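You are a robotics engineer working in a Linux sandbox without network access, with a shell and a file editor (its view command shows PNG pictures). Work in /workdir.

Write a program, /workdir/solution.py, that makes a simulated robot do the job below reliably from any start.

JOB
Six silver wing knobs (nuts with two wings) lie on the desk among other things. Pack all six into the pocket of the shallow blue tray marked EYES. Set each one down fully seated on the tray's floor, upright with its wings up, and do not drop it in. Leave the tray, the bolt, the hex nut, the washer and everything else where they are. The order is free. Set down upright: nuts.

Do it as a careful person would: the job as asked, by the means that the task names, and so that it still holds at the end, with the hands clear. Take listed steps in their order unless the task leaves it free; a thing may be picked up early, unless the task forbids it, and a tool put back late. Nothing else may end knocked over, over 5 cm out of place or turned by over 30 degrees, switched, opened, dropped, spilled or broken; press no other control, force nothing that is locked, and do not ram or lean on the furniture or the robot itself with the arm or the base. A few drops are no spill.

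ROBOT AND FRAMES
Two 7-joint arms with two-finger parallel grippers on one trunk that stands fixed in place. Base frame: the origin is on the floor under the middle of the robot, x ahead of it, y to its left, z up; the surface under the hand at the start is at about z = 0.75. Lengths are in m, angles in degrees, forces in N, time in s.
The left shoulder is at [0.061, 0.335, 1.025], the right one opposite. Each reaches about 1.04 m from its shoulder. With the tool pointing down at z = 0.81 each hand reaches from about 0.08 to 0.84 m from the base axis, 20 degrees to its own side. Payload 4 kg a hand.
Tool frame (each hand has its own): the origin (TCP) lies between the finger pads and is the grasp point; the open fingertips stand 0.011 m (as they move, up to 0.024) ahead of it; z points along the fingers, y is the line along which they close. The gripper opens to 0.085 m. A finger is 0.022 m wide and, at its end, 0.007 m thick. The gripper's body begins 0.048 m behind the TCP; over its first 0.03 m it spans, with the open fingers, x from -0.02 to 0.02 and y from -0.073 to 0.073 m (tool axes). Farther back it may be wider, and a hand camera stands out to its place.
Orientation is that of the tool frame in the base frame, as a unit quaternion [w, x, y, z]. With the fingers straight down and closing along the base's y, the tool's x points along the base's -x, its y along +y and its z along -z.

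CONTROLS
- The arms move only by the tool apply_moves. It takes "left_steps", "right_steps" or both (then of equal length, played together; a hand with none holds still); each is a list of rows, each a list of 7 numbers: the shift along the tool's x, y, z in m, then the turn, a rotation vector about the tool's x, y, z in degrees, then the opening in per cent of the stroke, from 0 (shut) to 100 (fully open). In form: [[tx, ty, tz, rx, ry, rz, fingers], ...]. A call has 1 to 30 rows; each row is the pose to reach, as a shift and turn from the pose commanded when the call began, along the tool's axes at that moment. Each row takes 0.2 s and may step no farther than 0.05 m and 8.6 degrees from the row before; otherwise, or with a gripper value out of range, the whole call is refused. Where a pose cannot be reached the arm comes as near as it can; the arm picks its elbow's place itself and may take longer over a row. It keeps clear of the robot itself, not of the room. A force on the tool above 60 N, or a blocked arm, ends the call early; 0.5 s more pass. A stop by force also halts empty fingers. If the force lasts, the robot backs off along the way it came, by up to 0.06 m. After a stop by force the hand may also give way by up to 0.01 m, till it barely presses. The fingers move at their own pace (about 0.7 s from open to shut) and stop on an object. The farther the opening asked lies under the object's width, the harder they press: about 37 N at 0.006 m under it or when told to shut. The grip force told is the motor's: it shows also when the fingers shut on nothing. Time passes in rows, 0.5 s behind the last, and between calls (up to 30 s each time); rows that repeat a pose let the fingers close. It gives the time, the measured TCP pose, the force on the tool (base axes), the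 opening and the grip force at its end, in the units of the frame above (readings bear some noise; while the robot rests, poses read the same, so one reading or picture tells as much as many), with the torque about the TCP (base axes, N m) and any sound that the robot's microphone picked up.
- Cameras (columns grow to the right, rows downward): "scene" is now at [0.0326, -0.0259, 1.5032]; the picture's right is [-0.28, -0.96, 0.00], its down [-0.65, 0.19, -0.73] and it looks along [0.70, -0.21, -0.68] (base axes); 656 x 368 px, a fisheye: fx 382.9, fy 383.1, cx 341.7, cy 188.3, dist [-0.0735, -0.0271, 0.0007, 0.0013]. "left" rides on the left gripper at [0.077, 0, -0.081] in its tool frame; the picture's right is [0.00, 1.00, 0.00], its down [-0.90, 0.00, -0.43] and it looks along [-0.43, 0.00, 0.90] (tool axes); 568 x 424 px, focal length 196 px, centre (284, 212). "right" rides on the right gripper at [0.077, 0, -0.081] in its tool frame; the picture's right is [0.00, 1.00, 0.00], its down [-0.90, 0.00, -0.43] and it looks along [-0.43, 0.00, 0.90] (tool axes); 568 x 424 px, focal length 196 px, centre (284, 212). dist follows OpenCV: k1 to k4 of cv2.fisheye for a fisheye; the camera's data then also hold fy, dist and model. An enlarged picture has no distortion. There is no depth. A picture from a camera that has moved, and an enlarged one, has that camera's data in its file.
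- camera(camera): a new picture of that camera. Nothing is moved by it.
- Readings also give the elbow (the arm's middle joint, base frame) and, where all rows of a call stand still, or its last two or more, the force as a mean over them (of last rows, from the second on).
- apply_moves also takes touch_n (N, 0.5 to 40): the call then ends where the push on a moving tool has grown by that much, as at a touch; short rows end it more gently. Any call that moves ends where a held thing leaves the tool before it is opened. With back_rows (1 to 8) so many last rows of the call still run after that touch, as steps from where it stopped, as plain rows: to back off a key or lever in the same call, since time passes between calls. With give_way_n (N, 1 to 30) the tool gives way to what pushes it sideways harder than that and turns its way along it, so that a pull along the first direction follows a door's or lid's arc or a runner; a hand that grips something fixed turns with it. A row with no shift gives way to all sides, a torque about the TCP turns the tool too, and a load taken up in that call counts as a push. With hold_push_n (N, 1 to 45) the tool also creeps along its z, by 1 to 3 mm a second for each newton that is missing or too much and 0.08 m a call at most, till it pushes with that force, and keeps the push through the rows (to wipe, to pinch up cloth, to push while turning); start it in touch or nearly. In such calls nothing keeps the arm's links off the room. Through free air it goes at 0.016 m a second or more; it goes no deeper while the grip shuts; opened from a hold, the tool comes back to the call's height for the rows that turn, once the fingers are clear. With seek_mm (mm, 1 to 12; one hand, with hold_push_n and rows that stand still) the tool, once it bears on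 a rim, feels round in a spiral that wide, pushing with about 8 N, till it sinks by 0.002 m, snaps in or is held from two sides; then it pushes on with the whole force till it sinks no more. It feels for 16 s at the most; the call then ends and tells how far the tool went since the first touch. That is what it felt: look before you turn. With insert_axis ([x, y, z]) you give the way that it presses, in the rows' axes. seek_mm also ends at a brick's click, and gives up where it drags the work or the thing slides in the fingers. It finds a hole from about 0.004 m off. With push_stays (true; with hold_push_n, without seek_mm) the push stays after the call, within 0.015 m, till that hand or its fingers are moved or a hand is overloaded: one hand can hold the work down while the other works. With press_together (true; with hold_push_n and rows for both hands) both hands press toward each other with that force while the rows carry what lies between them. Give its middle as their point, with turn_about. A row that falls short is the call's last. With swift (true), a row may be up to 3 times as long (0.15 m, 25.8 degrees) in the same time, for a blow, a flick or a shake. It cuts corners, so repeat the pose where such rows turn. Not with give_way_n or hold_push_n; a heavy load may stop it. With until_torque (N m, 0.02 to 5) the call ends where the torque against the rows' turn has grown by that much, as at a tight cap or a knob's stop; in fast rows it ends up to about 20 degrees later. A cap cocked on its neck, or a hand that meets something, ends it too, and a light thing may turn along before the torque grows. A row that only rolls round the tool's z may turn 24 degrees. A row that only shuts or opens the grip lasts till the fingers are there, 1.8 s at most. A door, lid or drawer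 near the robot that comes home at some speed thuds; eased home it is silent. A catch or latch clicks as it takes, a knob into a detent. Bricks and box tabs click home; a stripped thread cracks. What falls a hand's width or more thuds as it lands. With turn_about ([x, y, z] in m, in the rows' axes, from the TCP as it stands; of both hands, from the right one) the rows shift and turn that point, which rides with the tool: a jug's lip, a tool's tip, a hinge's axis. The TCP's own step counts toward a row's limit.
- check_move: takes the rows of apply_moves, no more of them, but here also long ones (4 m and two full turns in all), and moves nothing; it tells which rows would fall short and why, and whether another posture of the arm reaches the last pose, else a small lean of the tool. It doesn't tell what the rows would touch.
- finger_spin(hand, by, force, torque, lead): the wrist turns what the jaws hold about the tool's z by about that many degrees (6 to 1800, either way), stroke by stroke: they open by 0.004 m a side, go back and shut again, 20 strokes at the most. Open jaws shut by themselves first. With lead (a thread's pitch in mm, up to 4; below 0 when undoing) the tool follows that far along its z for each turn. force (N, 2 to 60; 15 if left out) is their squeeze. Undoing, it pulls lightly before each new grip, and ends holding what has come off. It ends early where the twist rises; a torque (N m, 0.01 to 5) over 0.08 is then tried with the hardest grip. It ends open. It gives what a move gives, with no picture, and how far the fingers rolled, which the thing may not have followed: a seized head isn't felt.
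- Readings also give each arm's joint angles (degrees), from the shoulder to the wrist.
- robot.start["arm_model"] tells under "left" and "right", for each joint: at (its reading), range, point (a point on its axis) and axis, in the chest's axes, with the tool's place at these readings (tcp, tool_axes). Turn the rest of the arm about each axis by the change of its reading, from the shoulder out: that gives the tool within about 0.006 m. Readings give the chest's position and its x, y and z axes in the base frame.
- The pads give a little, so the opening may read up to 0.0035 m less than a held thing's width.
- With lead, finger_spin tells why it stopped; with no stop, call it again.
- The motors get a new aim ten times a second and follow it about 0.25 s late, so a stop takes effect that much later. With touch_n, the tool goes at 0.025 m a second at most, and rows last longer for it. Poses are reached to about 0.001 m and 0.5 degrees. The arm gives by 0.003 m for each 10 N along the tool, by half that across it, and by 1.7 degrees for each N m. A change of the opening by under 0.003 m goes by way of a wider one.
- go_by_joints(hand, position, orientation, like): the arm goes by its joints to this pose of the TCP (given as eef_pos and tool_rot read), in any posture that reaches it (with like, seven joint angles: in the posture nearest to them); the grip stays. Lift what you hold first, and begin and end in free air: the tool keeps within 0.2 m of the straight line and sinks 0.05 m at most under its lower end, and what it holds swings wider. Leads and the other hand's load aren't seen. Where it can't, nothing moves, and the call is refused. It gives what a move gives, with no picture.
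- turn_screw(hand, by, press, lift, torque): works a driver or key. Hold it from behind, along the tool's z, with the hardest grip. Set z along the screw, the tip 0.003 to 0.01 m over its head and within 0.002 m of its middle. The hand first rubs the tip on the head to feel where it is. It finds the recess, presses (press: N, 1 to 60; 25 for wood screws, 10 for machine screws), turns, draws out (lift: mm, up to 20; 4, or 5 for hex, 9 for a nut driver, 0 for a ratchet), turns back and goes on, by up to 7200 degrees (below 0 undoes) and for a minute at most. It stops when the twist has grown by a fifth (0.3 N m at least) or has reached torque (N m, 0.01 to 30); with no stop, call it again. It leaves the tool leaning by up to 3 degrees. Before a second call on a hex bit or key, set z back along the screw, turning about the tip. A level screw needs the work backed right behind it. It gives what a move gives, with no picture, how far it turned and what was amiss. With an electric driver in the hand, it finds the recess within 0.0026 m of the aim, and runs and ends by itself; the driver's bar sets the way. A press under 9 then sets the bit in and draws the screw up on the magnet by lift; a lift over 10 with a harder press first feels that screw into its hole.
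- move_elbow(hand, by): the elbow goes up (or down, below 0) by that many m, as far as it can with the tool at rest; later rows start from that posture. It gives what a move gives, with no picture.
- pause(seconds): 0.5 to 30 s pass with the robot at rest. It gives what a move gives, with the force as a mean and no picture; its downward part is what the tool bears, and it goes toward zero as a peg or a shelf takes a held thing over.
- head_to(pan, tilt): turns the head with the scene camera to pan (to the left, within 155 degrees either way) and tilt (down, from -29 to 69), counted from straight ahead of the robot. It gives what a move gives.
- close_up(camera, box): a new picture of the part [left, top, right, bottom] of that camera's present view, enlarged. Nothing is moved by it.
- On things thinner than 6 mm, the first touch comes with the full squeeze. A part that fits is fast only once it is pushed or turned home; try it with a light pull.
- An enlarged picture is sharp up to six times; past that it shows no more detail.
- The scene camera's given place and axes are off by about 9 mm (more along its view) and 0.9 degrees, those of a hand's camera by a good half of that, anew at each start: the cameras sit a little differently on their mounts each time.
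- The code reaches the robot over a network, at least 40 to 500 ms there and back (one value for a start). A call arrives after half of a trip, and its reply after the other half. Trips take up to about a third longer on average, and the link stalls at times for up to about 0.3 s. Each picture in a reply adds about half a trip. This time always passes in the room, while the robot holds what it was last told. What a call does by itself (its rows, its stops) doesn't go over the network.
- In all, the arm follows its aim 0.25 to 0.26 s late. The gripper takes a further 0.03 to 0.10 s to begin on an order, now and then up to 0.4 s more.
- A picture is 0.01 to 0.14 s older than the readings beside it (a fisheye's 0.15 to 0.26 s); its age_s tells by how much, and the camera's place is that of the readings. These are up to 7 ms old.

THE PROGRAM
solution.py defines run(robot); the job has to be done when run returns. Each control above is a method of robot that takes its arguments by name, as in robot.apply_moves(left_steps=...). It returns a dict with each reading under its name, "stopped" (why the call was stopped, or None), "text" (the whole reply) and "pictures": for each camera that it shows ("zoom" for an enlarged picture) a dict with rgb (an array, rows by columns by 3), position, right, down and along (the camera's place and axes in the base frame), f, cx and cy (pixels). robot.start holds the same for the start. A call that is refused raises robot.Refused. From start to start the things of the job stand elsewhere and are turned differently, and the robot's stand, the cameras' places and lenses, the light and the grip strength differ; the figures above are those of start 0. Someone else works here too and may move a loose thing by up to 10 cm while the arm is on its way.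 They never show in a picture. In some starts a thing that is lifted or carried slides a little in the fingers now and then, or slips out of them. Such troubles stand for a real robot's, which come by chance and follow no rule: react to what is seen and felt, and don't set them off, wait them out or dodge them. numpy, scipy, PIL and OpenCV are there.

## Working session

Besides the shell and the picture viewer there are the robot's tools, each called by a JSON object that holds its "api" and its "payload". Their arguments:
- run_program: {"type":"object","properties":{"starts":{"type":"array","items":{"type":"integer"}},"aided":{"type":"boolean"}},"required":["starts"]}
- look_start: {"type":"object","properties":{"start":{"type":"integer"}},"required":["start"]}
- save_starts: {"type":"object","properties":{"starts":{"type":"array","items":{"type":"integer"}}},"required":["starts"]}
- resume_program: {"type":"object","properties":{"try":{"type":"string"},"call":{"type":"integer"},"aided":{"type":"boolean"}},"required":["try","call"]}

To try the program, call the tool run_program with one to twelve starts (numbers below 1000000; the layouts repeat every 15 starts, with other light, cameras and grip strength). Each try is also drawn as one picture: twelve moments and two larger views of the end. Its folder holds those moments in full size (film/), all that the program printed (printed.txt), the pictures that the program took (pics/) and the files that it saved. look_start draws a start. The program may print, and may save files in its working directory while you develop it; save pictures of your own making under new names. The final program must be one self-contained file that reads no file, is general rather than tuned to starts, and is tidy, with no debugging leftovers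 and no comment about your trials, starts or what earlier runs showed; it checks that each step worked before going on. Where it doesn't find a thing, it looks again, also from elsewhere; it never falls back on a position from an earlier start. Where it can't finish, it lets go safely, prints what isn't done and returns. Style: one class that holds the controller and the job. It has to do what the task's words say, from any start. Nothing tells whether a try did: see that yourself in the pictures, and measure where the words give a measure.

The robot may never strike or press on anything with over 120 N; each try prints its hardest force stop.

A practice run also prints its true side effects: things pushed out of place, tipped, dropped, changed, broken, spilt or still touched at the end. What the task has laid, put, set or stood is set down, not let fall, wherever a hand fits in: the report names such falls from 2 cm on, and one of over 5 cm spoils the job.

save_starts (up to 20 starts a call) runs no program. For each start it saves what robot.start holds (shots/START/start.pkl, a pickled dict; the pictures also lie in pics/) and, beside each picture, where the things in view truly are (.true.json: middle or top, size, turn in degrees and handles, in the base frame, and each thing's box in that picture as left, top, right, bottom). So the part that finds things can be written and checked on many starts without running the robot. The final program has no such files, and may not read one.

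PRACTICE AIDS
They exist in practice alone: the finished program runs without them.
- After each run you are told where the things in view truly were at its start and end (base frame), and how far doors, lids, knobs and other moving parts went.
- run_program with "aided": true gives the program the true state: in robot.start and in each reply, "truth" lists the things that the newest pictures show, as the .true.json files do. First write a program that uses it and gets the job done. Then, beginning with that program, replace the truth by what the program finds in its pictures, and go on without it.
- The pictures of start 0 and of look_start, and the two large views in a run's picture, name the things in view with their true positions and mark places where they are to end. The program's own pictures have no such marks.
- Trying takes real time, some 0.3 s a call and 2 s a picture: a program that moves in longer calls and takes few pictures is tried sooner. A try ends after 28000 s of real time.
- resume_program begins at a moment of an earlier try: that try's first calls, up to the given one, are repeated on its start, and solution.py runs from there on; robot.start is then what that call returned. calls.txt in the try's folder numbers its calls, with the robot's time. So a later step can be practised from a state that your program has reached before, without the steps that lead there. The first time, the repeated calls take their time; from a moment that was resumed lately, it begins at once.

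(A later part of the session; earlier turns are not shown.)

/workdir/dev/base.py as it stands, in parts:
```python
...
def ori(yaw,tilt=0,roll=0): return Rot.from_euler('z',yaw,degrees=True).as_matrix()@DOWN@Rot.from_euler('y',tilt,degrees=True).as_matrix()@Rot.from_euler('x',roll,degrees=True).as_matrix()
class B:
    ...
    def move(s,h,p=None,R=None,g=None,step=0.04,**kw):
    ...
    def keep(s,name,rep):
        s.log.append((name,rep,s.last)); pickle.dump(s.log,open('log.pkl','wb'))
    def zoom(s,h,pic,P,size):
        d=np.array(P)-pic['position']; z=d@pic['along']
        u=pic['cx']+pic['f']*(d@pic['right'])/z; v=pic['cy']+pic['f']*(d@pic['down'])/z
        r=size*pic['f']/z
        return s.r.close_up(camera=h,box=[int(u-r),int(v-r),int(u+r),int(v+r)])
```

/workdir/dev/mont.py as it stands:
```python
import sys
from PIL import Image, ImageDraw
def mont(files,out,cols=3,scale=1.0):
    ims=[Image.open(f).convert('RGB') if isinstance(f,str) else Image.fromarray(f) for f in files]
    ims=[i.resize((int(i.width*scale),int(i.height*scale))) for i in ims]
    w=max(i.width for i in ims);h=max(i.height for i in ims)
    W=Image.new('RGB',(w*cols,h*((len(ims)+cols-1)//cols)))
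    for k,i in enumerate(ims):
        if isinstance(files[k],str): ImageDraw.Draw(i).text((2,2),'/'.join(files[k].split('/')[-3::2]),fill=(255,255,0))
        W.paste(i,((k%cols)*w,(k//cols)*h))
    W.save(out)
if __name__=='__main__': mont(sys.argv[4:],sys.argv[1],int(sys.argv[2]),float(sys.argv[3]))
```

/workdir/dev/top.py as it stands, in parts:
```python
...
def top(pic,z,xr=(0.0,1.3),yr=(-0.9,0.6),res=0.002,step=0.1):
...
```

View /workdir/dev/m.png

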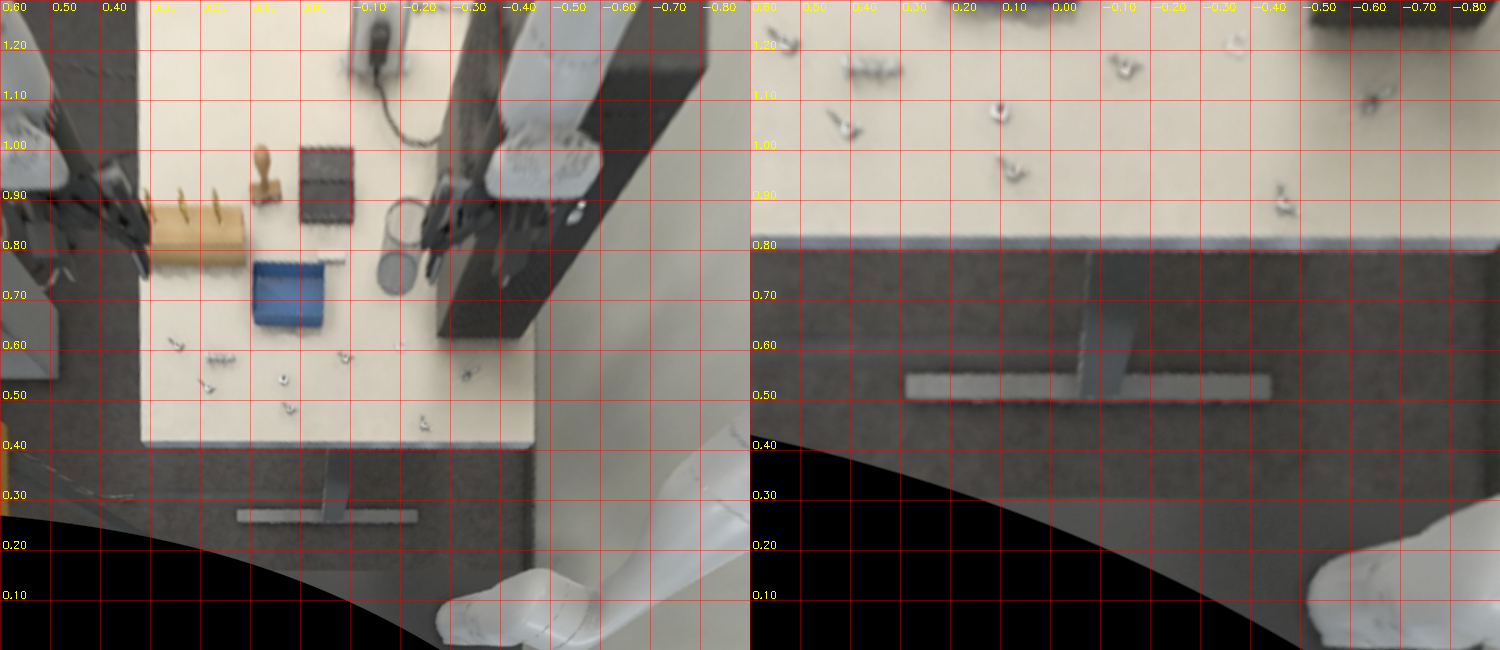

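```bash
cd /workdir; cat dev/base.py > solution.py; cat >> solution.py <<'E'
def run(robot):
    b=B(robot); h='left'
    b.move('right',[0.30,-0.36,1.0])
    N=np.array([0.405,-0.022,0.76])
    def nut(tag,pic=False):
        nonlocal N
        r=b.last
        if pic:
            r=robot.camera(camera=h); b.keep(tag,r)
        t=min((t for t in r['truth'] if t['name']=='wing nut'),key=lambda t:np.linalg.norm(np.array(t['centre'])-N)) if isinstance(r['truth'],list) else None
        if t is None: print(r['truth'])
        N=np.array(t['centre'])
        print('##',tag,t,'w',b.last[h+'_grip_width'],b.last[h+'_grip_force'],b.last[h+'_contact_force'])
        return t
    def grasp_pose(N,yaw,tilt,shift=0.0,gap=0.0015):
        R=ori(yaw,tilt); z=R[:,2]; x=R[:,0]
        low=abs(x[2])*0.011
        u=np.array([x[0],x[1],0]);u/=np.linalg.norm(u)
        tip=np.array([N[0],N[1],0.75+gap+low])+u*shift
        return tip-0.024*z,R
    b.move(h,[0.45,-0.022,0.86],ori(99),g=30)
    t=nut('start',True)
    for dy,tilt in[(0,25),(0,-25),(20,0),(-40,0),(30,35)]:
        t=nut('before',True)
        yaw=(t['yaw']+dy-20)%180+20
        p,R=grasp_pose(N,yaw,tilt)
        b.move(h,p+[0,0,0.05],R,g=30 if abs(dy)<25 else 45)
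        b.move(h,p,step=0.01); nut('down')
        b.move(h,g=0); nut('closed yaw %g tilt %g'%(yaw,tilt))
        b.move(h,p+[0,0,0.04],step=0.01); nut('lifted')
        b.keep('inhand',robot.close_up(camera=h,box=[224,215,364,320]))
        b.move(h,p+[0,0,0.006],step=0.01)
        r=b.move(h,p-[0,0,0.004],step=0.002,touch_n=3); nut('touch'); print(r['text'].split('\n')[-4:])
        b.cmd[h]=(np.array(r[h+'_eef_pos']),R)
        b.move(h,g=25); nut('open')
        b.move(h,p+[0,0,0.05],step=0.01); nut('left')
    # wing-tip grip and lay on its side
    t=nut('before',True)
    yaw=(t['yaw']+90-20)%180+20
    p,R=grasp_pose(N,yaw,30)
    b.move(h,p+[0,0,0.05],R,g=58)
    b.move(h,p,step=0.01); nut('down')
    b.move(h,g=0); nut('closed tips')
    b.move(h,p+[0,0,0.04],step=0.01); nut('lifted')
    b.keep('inhand',robot.close_up(camera=h,box=[224,215,364,320]))
    p,R=grasp_pose(N,yaw,-40)
    b.move(h,p+[0,0,0.03],R); nut('turned')
    r=b.move(h,p+[0,0,0.0],step=0.002,touch_n=3); nut('touch')
    b.cmd[h]=(np.array(r[h+'_eef_pos']),R)
    b.move(h,g=58); nut('open')
    b.move(h,p+[0,0,0.07],step=0.01); nut('left',True)
    for yw,tl in[(yaw,0),(yaw+50,0),(yaw+100,0)]:
        R=ori(yw,tl)
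        b.move(h,np.array([N[0],N[1],0.84])-R[:,0]*0.04,R,g=100)
        c=robot.camera(camera=h); b.keep('side',b.zoom(h,c['pictures'][h],N,0.035))
E
```

```text
(no output)
```

{"api": "run_program", "payload": {"starts": [0], "aided": true}}

```text
start 0: the program ran to its end; ended at 92 s after 73 calls; force stops 0; side effects: spare wing nut tipped; picture: runs/003_start0/film.png
truly, at the start (base frame, m): wing nut middle [0.624, 0.194, 0.76], turned 164.0 degrees; eye tray middle [0.619, -0.095, 0.766], turned -69.0 degrees; wing nut middle [0.663, 0.066, 0.76], turned 85.0 degrees; wing nut middle [0.405, -0.022, 0.76], turned -81.0 degrees; wing nut middle [0.511, -0.149, 0.76], turned -78.0 degrees; wing nut middle [0.45, -0.289, 0.76], turned 108.0 degrees; wing nut middle [0.42, -0.342, 0.76], turned 64.0 degrees; bolt middle [0.53, 0.1, 0.759], turned -90.0 degrees; nut middle [0.49, -0.025, 0.754], turned -90.0 degrees; brass screw eye middle [0.75, 0.09, 0.804], turned -90.0 degrees; brass screw eye middle [0.75, 0.15, 0.804], turned -90.0 degrees; washer middle [0.56, -0.26, 0.751], turned -90.0 degrees; brass screw eye middle [0.75, 0.21, 0.804], turned -90.0 degrees; test block middle [0.75, 0.15, 0.772], turned -90.0 degrees; eraser middle [0.73, -0.12, 0.756], turned -90.0 degrees; pen pot middle [0.7, -0.25, 0.799], turned -90.0 degrees
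truly, at the end (base frame, m): wing nut middle [0.624, 0.194, 0.76], turned 164.0 degrees; eye tray middle [0.619, -0.095, 0.766], turned -69.0 degrees; wing nut middle [0.396, -0.029, 0.755], turned -69.0 degrees; wing nut middle [0.45, -0.289, 0.76], turned 108.0 degrees; wing nut middle [0.42, -0.342, 0.76], turned 64.0 degrees; nut middle [0.49, -0.025, 0.754], turned -90.0 degrees; bolt middle [0.53, 0.1, 0.759], turned -90.0 degrees; washer middle [0.56, -0.26, 0.751], turned -90.0 degrees; eraser middle [0.73, -0.12, 0.756], turned -90.0 degrees; test block middle [0.75, 0.15, 0.772], turned -90.0 degrees; pen pot middle [0.7, -0.25, 0.799], turned -90.0 degrees
 [0.038, 0.012, 0.019], 'yaw': -69.0, 'tilt': 0, 'foot_top_z': [0.75, 0.769]} w 0.0215 0.1 [0.1, 0.1, 0.4]
## before {'name': 'wing nut', 'centre': [0.405, -0.023, 0.76], 'size': [0.038, 0.012, 0.019], 'yaw': -69.0, 'tilt': 0, 'foot_top_z': [0.75, 0.769]} w 0.0215 0.1 [0.1, 0.1, 0.4]
left -> [ 0.4162 -0.0187  0.8278] [0.4157, -0.0195, 0.8272] None 71.1 []
left -> [ 0.4162 -0.0187  0.7778] [0.4166, -0.0184, 0.7767] None 72.9 []
## down {'name': 'wing nut', 'centre': [0.405, -0.023, 0.76], 'size': [0.038, 0.012, 0.019], 'yaw': -69.0, 'tilt': 0, 'foot_top_z': [0.75, 0.769]} w 0.0491 0.0 [-0.4, 0.1, 0.6]
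left -> [ 0.4162 -0.0187  0.7778] [0.4167, -0.0183, 0.777] None 73.9 []
## closed tips {'name': 'wing nut', 'centre': [0.405, -0.023, 0.76], 'size': [0.038, 0.012, 0.019], 'yaw': -69.0, 'tilt': 0, 'foot_top_z': [0.75, 0.769]} w 0.0376 37.3 [-0.2, -0.4, 0.0]
left -> [ 0.4162 -0.0187  0.8178] [0.417, -0.0204, 0.8178] None 75.5 []
## lifted {'name': 'wing nut', 'centre': [0.405, -0.025, 0.8], 'size': [0.038, 0.012, 0.019], 'yaw': -69.0, 'tilt': 0, 'foot_top_z': [0.791, 0.81]} w 0.0376 36.6 [0.0, 0.8, 0.4]
left -> [ 0.3906 -0.0305  0.807 ] [0.3912, -0.0323, 0.8071] None 78.0 []
## turned {'name': 'wing nut', 'centre': [0.403, -0.028, 0.789], 'size': [0.038, 0.012, 0.019], 'yaw': -69.0, 'tilt': 70, 'foot_top_z': [0.78, 0.799]} w 0.0376 36.9 [-0.1, 0.3, -0.1]
left -> [ 0.3906 -0.0305  0.777 ] [0.3904, -0.0313, 0.7771] stopped in row 16 (left hand): the force on the tool changed by as much as was asked; the commanded pose now lies on the row's line, as far along as the tool got 82.1 []
## touch {'name': 'wing nut', 'centre': [0.402, -0.027, 0.759], 'size': [0.038, 0.012, 0.019], 'yaw': -69.0, 'tilt': 70, 'foot_top_z': [0.75, 0.768]} w 0.0376 36.4 [0.3, 0.0, 0.0]
left -> [ 0.3904 -0.0313  0.7771] [0.3903, -0.0313, 0.777] None 83.1 []
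## open {'name': 'wing nut', 'centre': [0.396, -0.029, 0.755], 'size': [0.038, 0.012, 0.019], 'yaw': -69.0, 'tilt': 114, 'foot_top_z': [0.746, 0.765]} w 0.0493 0.1 [-0.3, -1.0, 0.1]
left -> [ 0.3906 -0.0305  0.847 ] [0.3912, -0.0321, 0.8481] None 85.1 []
## left {'name': 'wing nut', 'centre': [0.396, -0.029, 0.755], 'size': [0.038, 0.012, 0.019], 'yaw': -69.0, 'tilt': 114, 'foot_top_z': [0.746, 0.765]} w 0.0493 0.1 [-0.3, 0.6, -0.2]
left -> [ 0.4333 -0.0147  0.84  ] [0.4344, -0.0156, 0.8407] None 87.0 []
left -> [0.409  0.0088 0.84  ] [0.4097, 0.0096, 0.842] None 89.3 []
left -> [0.3754 0.0053 0.84  ] [0.376, 0.0055, 0.8414] None 91.5 []
```

```bash
cd /workdir; grep -v "^left ->" runs/003_start0/printed.txt | sed -e "s/{'name': 'wing nut', 'centre'://; s/'size': \[0.038, 0.012, 0.019\],//; s/'box'.*}//" | cut -c1-170 | head -48; python3 dev/mont.py dev/m.png 3 0.9 $(ls runs/003_start0/pics/*zoom.png)
```

```text
right -> [ 0.3  -0.36  1.  ] [0.298, -0.3583, 0.9986] None 1.5 []
## start  [0.405, -0.022, 0.76],  'yaw': -81.0, 'tilt': 0, 'foot_top_z': [0.75, 0.769]} w 0.0257 0.1 [-0.2, -0.3, 0.3]
## before  [0.405, -0.022, 0.76],  'yaw': -81.0, 'tilt': 0, 'foot_top_z': [0.75, 0.769]} w 0.0257 0.1 [-0.2, -0.3, 0.3]
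## down  [0.405, -0.022, 0.76],  'yaw': -81.0, 'tilt': 0, 'foot_top_z': [0.75, 0.769]} w 0.0257 0.0 [0.2, -0.2, -0.5]
## closed yaw 99 tilt 25  [0.404, -0.022, 0.76],  'yaw': -81.0, 'tilt': 0, 'foot_top_z': [0.75, 0.769]} w 0.0126 36.6 [0.1, 0.4, -0.1]
## lifted  [0.405, -0.023, 0.8],  'yaw': -81.0, 'tilt': 0, 'foot_top_z': [0.791, 0.81]} w 0.0126 36.5 [-0.2, 0.1, -0.4]
## touch  [0.405, -0.022, 0.76],  'yaw': -81.0, 'tilt': 0, 'foot_top_z': [0.75, 0.769]} w 0.0126 36.7 [0.8, -0.2, 0.4]
['chest position: [-0.0, 0.0001, 1.0248]', 'chest axes: [[1.0, 0.0, 0.0], [0.0, 1.0, 0.0], [0.0, 0.0, 1.0]]', 'head pan, tilt: [-16.3, 42.9]', "stopped in row 6 (left han
## open  [0.405, -0.022, 0.76],  'yaw': -81.0, 'tilt': 0, 'foot_top_z': [0.75, 0.769]} w 0.0214 0.1 [-0.3, -0.2, 0.7]
## left  [0.405, -0.022, 0.76],  'yaw': -81.0, 'tilt': 0, 'foot_top_z': [0.75, 0.769]} w 0.0214 0.1 [-0.6, -0.3, -0.6]
## before  [0.405, -0.022, 0.76],  'yaw': -81.0, 'tilt': 0, 'foot_top_z': [0.75, 0.769]} w 0.0214 0.1 [-0.6, -0.3, -0.6]
## down  [0.405, -0.022, 0.76],  'yaw': -81.0, 'tilt': 0, 'foot_top_z': [0.75, 0.769]} w 0.0259 0.0 [0.0, -0.5, 0.6]
## closed yaw 99 tilt -25  [0.405, -0.022, 0.76],  'yaw': -81.0, 'tilt': 0, 'foot_top_z': [0.75, 0.769]} w 0.0124 36.7 [1.0, -0.2, -0.2]
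## lifted  [0.405, -0.021, 0.8],  'yaw': -81.0, 'tilt': 0, 'foot_top_z': [0.79, 0.809]} w 0.0124 36.9 [-1.1, 0.3, -0.3]
## touch  [0.405, -0.022, 0.76],  'yaw': -81.0, 'tilt': 0, 'foot_top_z': [0.75, 0.769]} w 0.0124 36.8 [0.3, 0.0, 0.7]
['chest position: [-0.0, 0.0001, 1.0248]', 'chest axes: [[1.0, 0.0, 0.0], [0.0, 1.0, 0.0], [0.0, 0.0, 1.0]]', 'head pan, tilt: [-16.3, 42.9]', "stopped in row 6 (left han
## open  [0.405, -0.022, 0.76],  'yaw': -81.0, 'tilt': 0, 'foot_top_z': [0.75, 0.769]} w 0.0214 0.1 [0.0, -0.3, -0.4]
## left  [0.405, -0.022, 0.76],  'yaw': -81.0, 'tilt': 0, 'foot_top_z': [0.75, 0.769]} w 0.0214 0.2 [0.3, 0.2, 0.6]
## before  [0.405, -0.022, 0.76],  'yaw': -81.0, 'tilt': 0, 'foot_top_z': [0.75, 0.769]} w 0.0214 0.2 [0.3, 0.2, 0.6]
## down  [0.405, -0.022, 0.76],  'yaw': -81.0, 'tilt': 0, 'foot_top_z': [0.75, 0.769]} w 0.0258 0.1 [-0.4, 0.1, -0.3]
## closed yaw 119 tilt 0  [0.404, -0.023, 0.76],  'yaw': -80.0, 'tilt': 0, 'foot_top_z': [0.75, 0.769]} w 0.014 36.6 [0.7, -0.1, -0.5]
## lifted  [0.406, -0.023, 0.799],  'yaw': -80.0, 'tilt': 0, 'foot_top_z': [0.789, 0.808]} w 0.014 36.2 [-0.5, -0.5, -1.2]
## touch  [0.406, -0.023, 0.76],  'yaw': -80.0, 'tilt': 0, 'foot_top_z': [0.75, 0.769]} w 0.014 36.8 [0.3, -0.1, 0.7]
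['chest position: [-0.0, 0.0001, 1.0248]', 'chest axes: [[1.0, 0.0, 0.0], [0.0, 1.0, 0.0], [0.0, 0.0, 1.0]]', 'head pan, tilt: [-16.3, 42.9]', "stopped in row 6 (left han
## open  [0.406, -0.023, 0.76],  'yaw': -80.0, 'tilt': 0, 'foot_top_z': [0.75, 0.769]} w 0.021 0.0 [-0.1, 0.5, 0.0]
## left  [0.406, -0.023, 0.76],  'yaw': -80.0, 'tilt': 0, 'foot_top_z': [0.75, 0.769]} w 0.021 0.1 [0.1, -0.7, 0.2]
## before  [0.406, -0.023, 0.76],  'yaw': -80.0, 'tilt': 0, 'foot_top_z': [0.75, 0.769]} w 0.021 0.1 [0.1, -0.7, 0.2]
## down  [0.406, -0.023, 0.76],  'yaw': -80.0, 'tilt': 0, 'foot_top_z': [0.75, 0.769]} w 0.0379 0.1 [0.7, -0.1, 0.2]
## closed yaw 60 tilt 0  [0.406, -0.023, 0.76],  'yaw': -98.0, 'tilt': 0, 'foot_top_z': [0.75, 0.769]} w 0.0141 37.4 [0.4, -0.9, -0.7]
## lifted  [0.407, -0.025, 0.802],  'yaw': -98.0, 'tilt': 0, 'foot_top_z': [0.793, 0.812]} w 0.0141 36.9 [-0.7, -0.2, 0.0]
## touch  [0.404, -0.023, 0.76],  'yaw': -98.0, 'tilt': 0, 'foot_top_z': [0.75, 0.769]} w 0.0141 37.2 [0.4, -0.4, -0.1]
['chest position: [-0.0, 0.0001, 1.0248]', 'chest axes: [[1.0, 0.0, 0.0], [0.0, 1.0, 0.0], [0.0, 0.0, 1.0]]', 'head pan, tilt: [-16.3, 42.9]', "stopped in row 6 (left han
## open  [0.404, -0.023, 0.76],  'yaw': -98.0, 'tilt': 0, 'foot_top_z': [0.75, 0.769]} w 0.0211 0.0 [-0.6, 0.5, 0.0]
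## left  [0.404, -0.023, 0.76],  'yaw': -98.0, 'tilt': 0, 'foot_top_z': [0.75, 0.769]} w 0.0211 0.1 [0.2, 1.0, 0.4]
## before  [0.404, -0.023, 0.76],  'yaw': -98.0, 'tilt': 0, 'foot_top_z': [0.75, 0.769]} w 0.0211 0.1 [0.2, 1.0, 0.4]
## down  [0.404, -0.023, 0.76],  'yaw': -98.0, 'tilt': 0, 'foot_top_z': [0.75, 0.769]} w 0.0381 0.0 [-0.2, -0.7, -0.5]
## closed yaw 112 tilt 35  [0.406, -0.024, 0.76],  'yaw': -69.0, 'tilt': 0, 'foot_top_z': [0.75, 0.769]} w 0.0124 36.6 [0.1, 0.2, 0.0]
## lifted  [0.407, -0.024, 0.801],  'yaw': -69.0, 'tilt': 0, 'foot_top_z': [0.791, 0.811]} w 0.0124 36.8 [0.1, 0.3, -0.1]
## touch  [0.405, -0.023, 0.76],  'yaw': -69.0, 'tilt': 0, 'foot_top_z': [0.75, 0.769]} w 0.0124 36.7 [-0.7, 0.3, 0.5]
['chest position: [-0.0, 0.0001, 1.0248]', 'chest axes: [[1.0, 0.0, 0.0], [0.0, 1.0, 0.0], [0.0, 0.0, 1.0]]', 'head pan, tilt: [-16.3, 42.9]', "stopped in row 6 (left han
## open  [0.405, -0.023, 0.76],  'yaw': -69.0, 'tilt': 0, 'foot_top_z': [0.75, 0.769]} w 0.0215 0.1 [0.2, -0.3, 0.4]
## left  [0.405, -0.023, 0.76],  'yaw': -69.0, 'tilt': 0, 'foot_top_z': [0.75, 0.769]} w 0.0215 0.1 [0.1, 0.1, 0.4]
## before  [0.405, -0.023, 0.76],  'yaw': -69.0, 'tilt': 0, 'foot_top_z': [0.75, 0.769]} w 0.0215 0.1 [0.1, 0.1, 0.4]
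## down  [0.405, -0.023, 0.76],  'yaw': -69.0, 'tilt': 0, 'foot_top_z': [0.75, 0.769]} w 0.0491 0.0 [-0.4, 0.1, 0.6]
## closed tips  [0.405, -0.023, 0.76],  'yaw': -69.0, 'tilt': 0, 'foot_top_z': [0.75, 0.769]} w 0.0376 37.3 [-0.2, -0.4, 0.0]
## lifted  [0.405, -0.025, 0.8],  'yaw': -69.0, 'tilt': 0, 'foot_top_z': [0.791, 0.81]} w 0.0376 36.6 [0.0, 0.8, 0.4]
## turned  [0.403, -0.028, 0.789],  'yaw': -69.0, 'tilt': 70, 'foot_top_z': [0.78, 0.799]} w 0.0376 36.9 [-0.1, 0.3, -0.1]
## touch  [0.402, -0.027, 0.759],  'yaw': -69.0, 'tilt': 70, 'foot_top_z': [0.75, 0.768]} w 0.0376 36.4 [0.3, 0.0, 0.0]
```

View /workdir/dev/m.png

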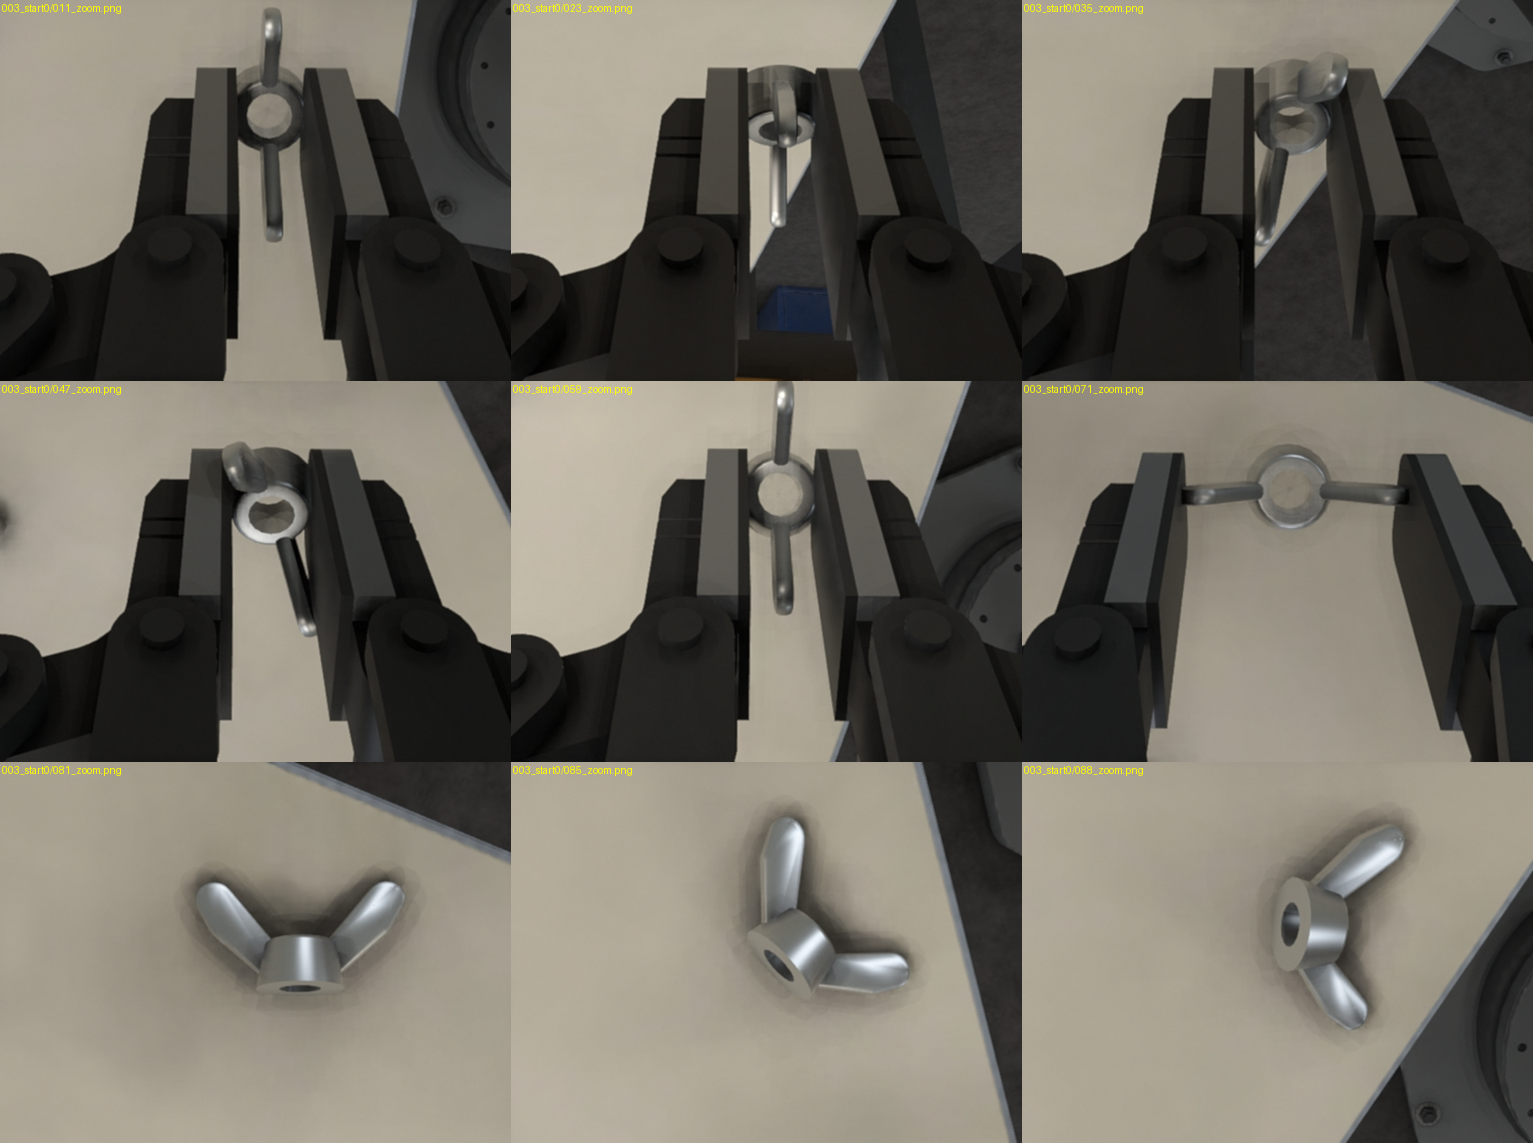

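```bash
cd /workdir
cat dev/base.py > solution.py; cat >> solution.py <<'E'
def run(robot):
    b=B(robot)
    def keep(n,r): b.log.append((n,r,b.last)); return r
    b.move('right',[0.25,-0.45,1.02]); b.move('left',[0.25,0.42,1.02])
    print(b.last['text'])
    robot.head_to(pan=-5,tilt=52)
    c=keep('scene',robot.camera(camera='scene'))
    T=c['truth']
    w=[t for t in T if t['name']=='washer'][0]['centre']; ox,oy=w[0]-0.56,w[1]+0.26
    tray=np.array([t for t in T if t['name']=='eye tray'][0]['centre'])
    nuts=[np.array(t['centre']) for t in T if t['name']=='wing nut']
    keep('scene_z',robot.close_up(camera='scene',box=[150,120,370,243]))
    keep('scene_z',robot.close_up(camera='scene',box=[320,120,540,243]))
    for h,y,sg in(('left',0.08,1),('right',-0.19,-1)):
        b.move(h,[0.45+ox,y+oy,1.0]); b.move(h,[0.54+ox,y+oy,0.99],g=100)
        keep('survey_'+h,robot.camera(camera=h))
        keep('survey_z_'+h,robot.close_up(camera=h,box=[114,10,454,264]))
        b.move(h,[0.53+ox,y+oy,0.86],g=50)
        keep('fing_'+h,robot.close_up(camera=h,box=[204,215,384,349]))
        mine=sorted(nuts,key=lambda n:-sg*n[1])[:3]
        for k,n in enumerate(mine):
            yaw=sg*[0,40,80][k]
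            R=ori(yaw); p=np.array([n[0],n[1],0.88])-R[:,0]*0.03
            if p[0]>0.5645+ox-0.11 and p[1]<-0.325+oy+0.12:
                if n[1]<-0.30+oy: p[0]=0.5645+ox-0.11; R=ori(0)
                else: p[1]=-0.325+oy+0.12; p[2]=0.9
            p[0]=min(p[0],0.72)
            b.move(h,[0.43+ox,p[1],0.92],R,g=100) if h=='right' else None
            b.move(h,p,R,g=100)
            c=keep('look_'+h,robot.camera(camera=h))
            try: keep('look_z_'+h,b.zoom(h,c['pictures'][h],n,0.045))
            except Exception as e: print(e)
            if h=='right': b.move(h,[0.43+ox,p[1],0.92])
        b.move(h,[min(tray[0],0.70),tray[1],0.88],ori(sg*50),g=15)
        keep('tray_'+h,robot.camera(camera=h))
        b.move(h,[0.42+ox,tray[1],0.95],ori(0))
        b.move(h,[0.25,sg*0.44,1.02],ori(0))
    pickle.dump(b.log,open('log.pkl','wb'))
E
```

```text
(no output)
```

{"api": "run_program", "payload": {"starts": [1,5,8,10,11,12,13,17,19,21,22,29], "aided": true}}

```text
start 1: the program ran to its end; ended at 57 s after 50 calls; force stops 0; side effects: none; picture: runs/004_start1/film.png
truly, at the start (base frame, m): wing nut middle [0.37, 0.141, 0.76], turned 119.0 degrees; eye tray middle [0.559, -0.104, 0.766], turned 136.0 degrees; wing nut middle [0.6, 0.119, 0.76], turned 9.0 degrees; wing nut middle [0.408, 0.037, 0.76], turned 12.0 degrees; wing nut middle [0.481, -0.341, 0.76], turned -4.0 degrees; wing nut middle [0.379, -0.076, 0.76], turned -59.0 degrees; wing nut middle [0.403, -0.342, 0.76], turned -108.0 degrees; vision computer power button middle [0.513, -0.498, 0.977], slid to -0.0 (shut 0.0, open 0.002); brass screw eye middle [0.7, 0.16, 0.804], turned -90.0 degrees; bolt middle [0.48, 0.05, 0.759], turned -90.0 degrees;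 brass screw eye middle [0.7, 0.1, 0.804], turned -90.0 degrees; brass screw eye middle [0.7, 0.04, 0.804], turned -90.0 degrees; test block middle [0.7, 0.1, 0.772], turned -90.0 degrees; washer middle [0.51, -0.31, 0.751], turned -90.0 degrees; vision computer middle [0.702, -0.46, 0.934], turned -90.0 degrees; nut middle [0.44, -0.075, 0.754], turned -90.0 degrees
truly, at the end (base frame, m): wing nut middle [0.37, 0.141, 0.76], turned 119.0 degrees; eye tray middle [0.559, -0.104, 0.766], turned 136.0 degrees; wing nut middle [0.6, 0.119, 0.76], turned 9.0 degrees; wing nut middle [0.408, 0.037, 0.76], turned 12.0 degrees; wing nut middle [0.481, -0.341, 0.76], turned -4.0 degrees; wing nut middle [0.379, -0.076, 0.76], turned -59.0 degrees; wing nut middle [0.403, -0.342, 0.76], turned -108.0 degrees; capture button middle [0.325, 0.58, 0.784], slid to -0.0 (shut 0.0, open 0.002); washer middle [0.51, -0.31, 0.751], turned -90.0 degrees
truly, parts that move: vision computer power button slides from 0 (shut) to 2 (open) mm: -0 at the start, -0 to -0 on the way, -0 at the end; capture button slides from 0 (shut) to 2 (open) mm: -0 at the start, -0 to -0 on the way, -0 at the end
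2, 0.418, 1.0201] None 6.9 []
time_s: 6.9
left_eef_pos: [0.2492, 0.418, 1.0201]
left_tool_rot: [0.002, 0.0, 1.0, -0.001]
left_contact_force: [-0.7, -0.8, 0.8]
left_moment: [0.04, 0.02, -0.03]
left_grip_width: 0.0852
left_grip_force: 0.0
left_joint angles: [-109.8, 35.1, -123.3, 120.6, 29.1, 81.5, 156.4]
left_elbow: [-0.0357, 0.5465, 1.3706]
right_eef_pos: [0.2535, -0.451, 1.0188]
right_tool_rot: [0.001, 0.001, 1.0, 0.0]
right_contact_force: [0.3, 0.1, -0.1]
right_moment: [0.01, 0.02, 0.01]
right_grip_width: 0.0852
right_grip_force: 0.0
right_joint angles: [80.5, -51.3, 50.3, 121.1, 37.2, 95.9, 140.9]
right_elbow: [0.0112, -0.6548, 1.2917]
left joints allow a turn about the tool's z of: [70.0, -360.0]
chest position: [-0.0, -0.0001, 1.0248]
chest axes: [[1.0, 0.0001, 0.0], [-0.0001, 1.0, 0.0], [0.0, 0.0, 1.0]]
head pan, tilt: [-1.6, 53.2]
left -> [0.4  0.03 1.  ] [0.4017, 0.0309, 0.999] None 11.7 []
left -> [0.49 0.03 0.99] [0.4903, 0.0313, 0.9881] None 12.9 []
left -> [0.48 0.03 0.86] [0.4786, 0.0291, 0.8595] None 14.7 []
left -> [0.4   0.141 0.88 ] [0.3992, 0.1416, 0.8796] None 16.4 []
left -> [0.623  0.1383 0.88  ] [0.6209, 0.1392, 0.8795] None 18.6 []
left -> [0.4132 0.0665 0.88  ] [0.4136, 0.0698, 0.8807] None 20.9 []
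left -> [ 0.559 -0.104  0.88 ] [0.5579, -0.1059, 0.8794] None 23.3 []
left -> [ 0.37  -0.104  0.95 ] [0.3684, -0.1047, 0.9491] None 25.7 []
left -> [0.25 0.44 1.02] [0.2501, 0.4417, 1.0196] None 29.4 []
right -> [ 0.4  -0.24  1.  ] [0.402, -0.2389, 1.0011] None 31.6 []
right -> [ 0.49 -0.24  0.99] [0.4897, -0.2394, 0.9893] None 33.6 []
right -> [ 0.48 -0.24  0.86] [0.4774, -0.2409, 0.8618] None 35.5 []
right -> [ 0.38  -0.255  0.92 ] [0.3787, -0.2562, 0.9219] None 37.1 []
right -> [ 0.433 -0.255  0.9  ] [0.4319, -0.255, 0.9016] None 38.1 []
right -> [ 0.38  -0.255  0.92 ] [0.3794, -0.2552, 0.9225] None 40.2 []
right -> [ 0.38  -0.255  0.92 ] [0.3807, -0.2542, 0.9206] None 41.9 []
right -> [ 0.504 -0.255  0.9  ] [0.5053, -0.2537, 0.8983] None 43.5 []
right -> [ 0.38  -0.255  0.92 ] [0.3799, -0.2546, 0.9172] None 45.3 []
right -> [ 0.38   -0.1055  0.92  ] [0.38, -0.1051, 0.92] None 47.6 []
right -> [ 0.3842 -0.1055  0.88  ] [0.3842, -0.1046, 0.8797] None 48.6 []
right -> [ 0.38   -0.1055  0.92  ] [0.3798, -0.1046, 0.9204] None 50.0 []
right -> [ 0.559 -0.104  0.88 ] [0.5587, -0.1056, 0.8784] None 51.6 []
right -> [ 0.37  -0.104  0.95 ] [0.3691, -0.1036, 0.9507] None 54.5 []
right -> [ 0.25 -0.44  1.02] [0.251, -0.4374, 1.0205] None 57.1 []

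start 5: the program ran to its end; ended at 67 s after 50 calls; force stops 0; side effects: none; picture: runs/004_start5/film.png
truly, at the start (base frame, m): wing nut middle [0.591, 0.084, 0.76], turned 5.0 degrees; eye tray middle [0.545, -0.175, 0.766], turned -172.0 degrees; wing nut middle [0.478, 0.021, 0.76], turned -177.0 degrees; wing nut middle [0.414, -0.01, 0.76], turned 62.0 degrees; wing nut middle [0.607, 0.003, 0.76], turned -29.0 degrees; wing nut middle [0.621, -0.339, 0.76], turned -53.0 degrees; wing nut middle [0.51, -0.291, 0.76], turned 21.0 degrees; vision computer power button middle [0.563, -0.498, 0.977], slid to -0.0 (shut 0.0, open 0.002); vision computer middle [0.752, -0.46, 0.934], turned -90.0 degrees; capture button middle [0.375, 0.58, 0.784], slid to -0.0 (shut 0.0, open 0.002); washer middle [0.56, -0.31, 0.751], turned -90.0 degrees; pen pot middle [0.7, -0.3, 0.799], turned -90.0 degrees; eraser middle [0.73, -0.17, 0.756], turned -90.0 degrees; peg stand middle [0.594, 0.846, 0.792], turned -76.0 degrees; nut middle [0.49, -0.075, 0.754], turned -90.0 degrees; nut tub middle [0.682, 0.847, 0.792], turned -90.0 degrees
truly, at the end (base frame, m): wing nut middle [0.591, 0.084, 0.76], turned 5.0 degrees; eye tray middle [0.545, -0.175, 0.766], turned -172.0 degrees; wing nut middle [0.478, 0.021, 0.76], turned -177.0 degrees; wing nut middle [0.414, -0.01, 0.76], turned 62.0 degrees; wing nut middle [0.607, 0.003, 0.76], turned -29.0 degrees; wing nut middle [0.51, -0.291, 0.76], turned 21.0 degrees; vision computer middle [0.752, -0.46, 0.934], turned -90.0 degrees; brass screw eye middle [0.75, 0.16, 0.804], turned -90.0 degrees; washer middle [0.56, -0.31, 0.751], turned -90.0 degrees; brass screw eye middle [0.75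, 0.1, 0.804], turned -90.0 degrees; test block middle [0.75, 0.1, 0.772], turned -90.0 degrees; pen pot middle [0.7, -0.3, 0.799], turned -90.0 degrees
truly, parts that move: vision computer power button slides from 0 (shut) to 2 (open) mm: -0 at the start, -0 to -0 on the way, -0 at the end; capture button slides from 0 (shut) to 2 (open) mm: -0 at the start, -0 to -0 on the way, -0 at the end
time_s: 4.3
left_eef_pos: [0.2485, 0.4207, 1.0199]
left_tool_rot: [0.003, 0.0, 1.0, 0.002]
left_contact_force: [-0.2, -0.1, 1.6]
left_moment: [0.0, -0.05, 0.01]
left_grip_width: 0.0848
left_grip_force: 0.0
left_joint angles: [11.6, -15.1, 28.3, 122.7, 7.6, 70.5, -166.6]
left_elbow: [-0.0435, 0.359, 1.4313]
right_eef_pos: [0.2498, -0.4504, 1.0205]
right_tool_rot: [0.001, 0.0, 1.0, 0.0]
right_contact_force: [-1.4, 0.5, 0.3]
right_moment: [0.02, -0.02, -0.02]
right_grip_width: 0.0852
right_grip_force: 0.0
right_joint angles: [31.8, -18.7, 47.8, 121.2, 14.5, 72.1, -170.1]
right_elbow: [-0.0481, -0.4049, 1.4248]
left joints allow a turn about the tool's z of: [290.0, -10.0]
chest position: [-0.0001, 0.0, 1.0249]
chest axes: [[1.0, 0.0, 0.0001], [0.0, 1.0, 0.0001], [-0.0001, -0.0001, 1.0]]
head pan, tilt: [-26.0, 52.6]
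left -> [0.45 0.03 1.  ] [0.4478, 0.0302, 1.0019] None 11.9 []
left -> [0.54 0.03 0.99] [0.5397, 0.03, 0.9912] None 14.0 []
left -> [0.53 0.03 0.86] [0.5293, 0.0314, 0.8594] None 16.1 []
left -> [0.621 0.084 0.88 ] [0.6203, 0.0856, 0.88] None 17.9 []
left -> [0.501  0.0403 0.88  ] [0.5847, 0.0715, 0.8799] None 20.1 []
left -> [0.6122 0.0325 0.88  ] [0.5848, 0.0715, 0.88] None 21.6 []
left -> [ 0.545 -0.175  0.88 ] [0.3675, 0.0574, 0.879] None 24.9 []
left -> [ 0.42  -0.175  0.95 ] [0.3212, 0.1744, 0.9498] None 27.3 []
left -> [0.25 0.44 1.02] [0.6889, 0.4488, 1.0003] None 32.0 []
right -> [ 0.45 -0.24  1.  ] [0.4501, -0.2396, 0.9995] None 38.9 []
right -> [ 0.54 -0.24  0.99] [0.5402, -0.2403, 0.9887] None 40.2 []
right -> [ 0.53 -0.24  0.86] [0.5289, -0.2409, 0.86] None 42.4 []
right -> [ 0.43  -0.255  0.92 ] [0.4305, -0.2542, 0.9192] None 44.0 []
right -> [ 0.651 -0.255  0.9  ] [0.651, -0.2546, 0.8993] None 46.1 []
right -> [ 0.43  -0.255  0.92 ] [0.4304, -0.2548, 0.9209] None 49.4 []
right -> [ 0.43  -0.255  0.92 ] [0.4301, -0.2549, 0.9201] None 51.8 []
right -> [ 0.533 -0.255  0.9  ] [0.5326, -0.2553, 0.899] None 53.2 []
right -> [ 0.43  -0.255  0.92 ] [0.4292, -0.2551, 0.9205] None 55.1 []
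right -> [ 0.43   -0.0395  0.92  ] [0.4305, -0.199, 0.9195] None 56.6 []
right -> [ 0.4192 -0.0395  0.88  ] [0.4201, -0.2048, 0.8798] None 57.7 []
-53 is not a number from 0 to 424
right -> [ 0.43   -0.0395  0.92  ] [0.429, -0.1996, 0.9196] None 59.4 []
right -> [ 0.545 -0.175  0.88 ] [0.5952, -0.2599, 0.8795] None 61.1 []
right -> [ 0.42  -0.175  0.95 ] [0.488, -0.3216, 0.9492] None 63.5 []
right -> [ 0.25 -0.44  1.02] [0.474, -0.5923, 1.0096] None 66.6 []

start 8: the program crashed; ended at 7 s after 4 calls; force stops 0; side effects: none; picture: runs/004_start8/film.png
truly, at the start (base frame, m): wing nut middle [0.649, 0.16, 0.76], turned 78.0 degrees; eye tray middle [0.581, -0.051, 0.766], turned 103.0 degrees; wing nut middle [0.397, 0.098, 0.76], turned 112.0 degrees; wing nut middle [0.55, 0.185, 0.76], turned 107.0 degrees; wing nut middle [0.476, 0.013, 0.76], turned -157.0 degrees; wing nut middle [0.567, -0.217, 0.76], turned 12.0 degrees; wing nut middle [0.609, -0.265, 0.76], turned 131.0 degrees; vision computer power button middle [0.563, -0.448, 0.977], slid to -0.0 (shut 0.0, open 0.002); washer middle [0.56, -0.26, 0.751], turned -90.0 degrees; pen pot middle [0.7, -0.25, 0.799], turned -90.0 degrees; bolt middle [0.53, 0.1, 0.759], turned -90.0 degrees; vision computer middle [0.752, -0.41, 0.934], turned -90.0 degrees; nut middle [0.49, -0.025, 0.754], turned -90.0 degrees; brass screw eye middle [0.75, 0.21, 0.804], turned -90.0 degrees; brass screw eye middle [0.75, 0.15, 0.804], turned -90.0 degrees; eraser middle [0.73, -0.12, 0.756], turned -90.0 degrees
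truly, at the end (base frame, m): wing nut middle [0.649, 0.16, 0.76], turned 78.0 degrees; eye tray middle [0.581, -0.051, 0.766], turned 103.0 degrees; wing nut middle [0.397, 0.098, 0.76], turned 112.0 degrees; wing nut middle [0.55, 0.185, 0.76], turned 107.0 degrees; wing nut middle [0.476, 0.013, 0.76], turned -157.0 degrees; wing nut middle [0.567, -0.217, 0.76], turned 12.0 degrees; wing nut middle [0.609, -0.265, 0.76], turned 131.0 degrees; capture button middle [0.375, 0.63, 0.784], slid to -0.0 (shut 0.0, open 0.002)
truly, parts that move: vision computer power button slides from 0 (shut) to 2 (open) mm: -0 at the start, -0 to -0 on the way, -0 at the end; capture button slides from 0 (shut) to 2 (open) mm: -0 at the start, -0 to -0 on the way, -0 at the end
right -> [ 0.25 -0.45  1.02] [0.248, -0.4492, 1.022] None 2.8 []
left -> [0.25 0.42 1.02] [0.2487, 0.4194, 1.0209] None 5.7 []
time_s: 5.7
left_eef_pos: [0.2487, 0.4194, 1.0209]
left_tool_rot: [0.002, 0.0, 1.0, 0.0]
left_contact_force: [0.6, -0.5, -0.4]
left_moment: [0.01, 0.04, 0.04]
left_grip_width: 0.0853
left_grip_force: 0.1
left_joint angles: [-109.6, 35.5, -123.5, 120.5, 29.4, 82.0, 156.1]
left_elbow: [-0.0361, 0.5525, 1.3689]
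right_eef_pos: [0.2485, -0.4489, 1.0219]
right_tool_rot: [0.001, 0.0, 1.0, 0.001]
right_contact_force: [-0.1, 0.1, 0.2]
right_moment: [0.02, -0.01, -0.04]
right_grip_width: 0.0853
right_grip_force: 0.1
right_joint angles: [-108.7, 39.6, -121.5, 118.7, 33.0, 85.4, 157.3]
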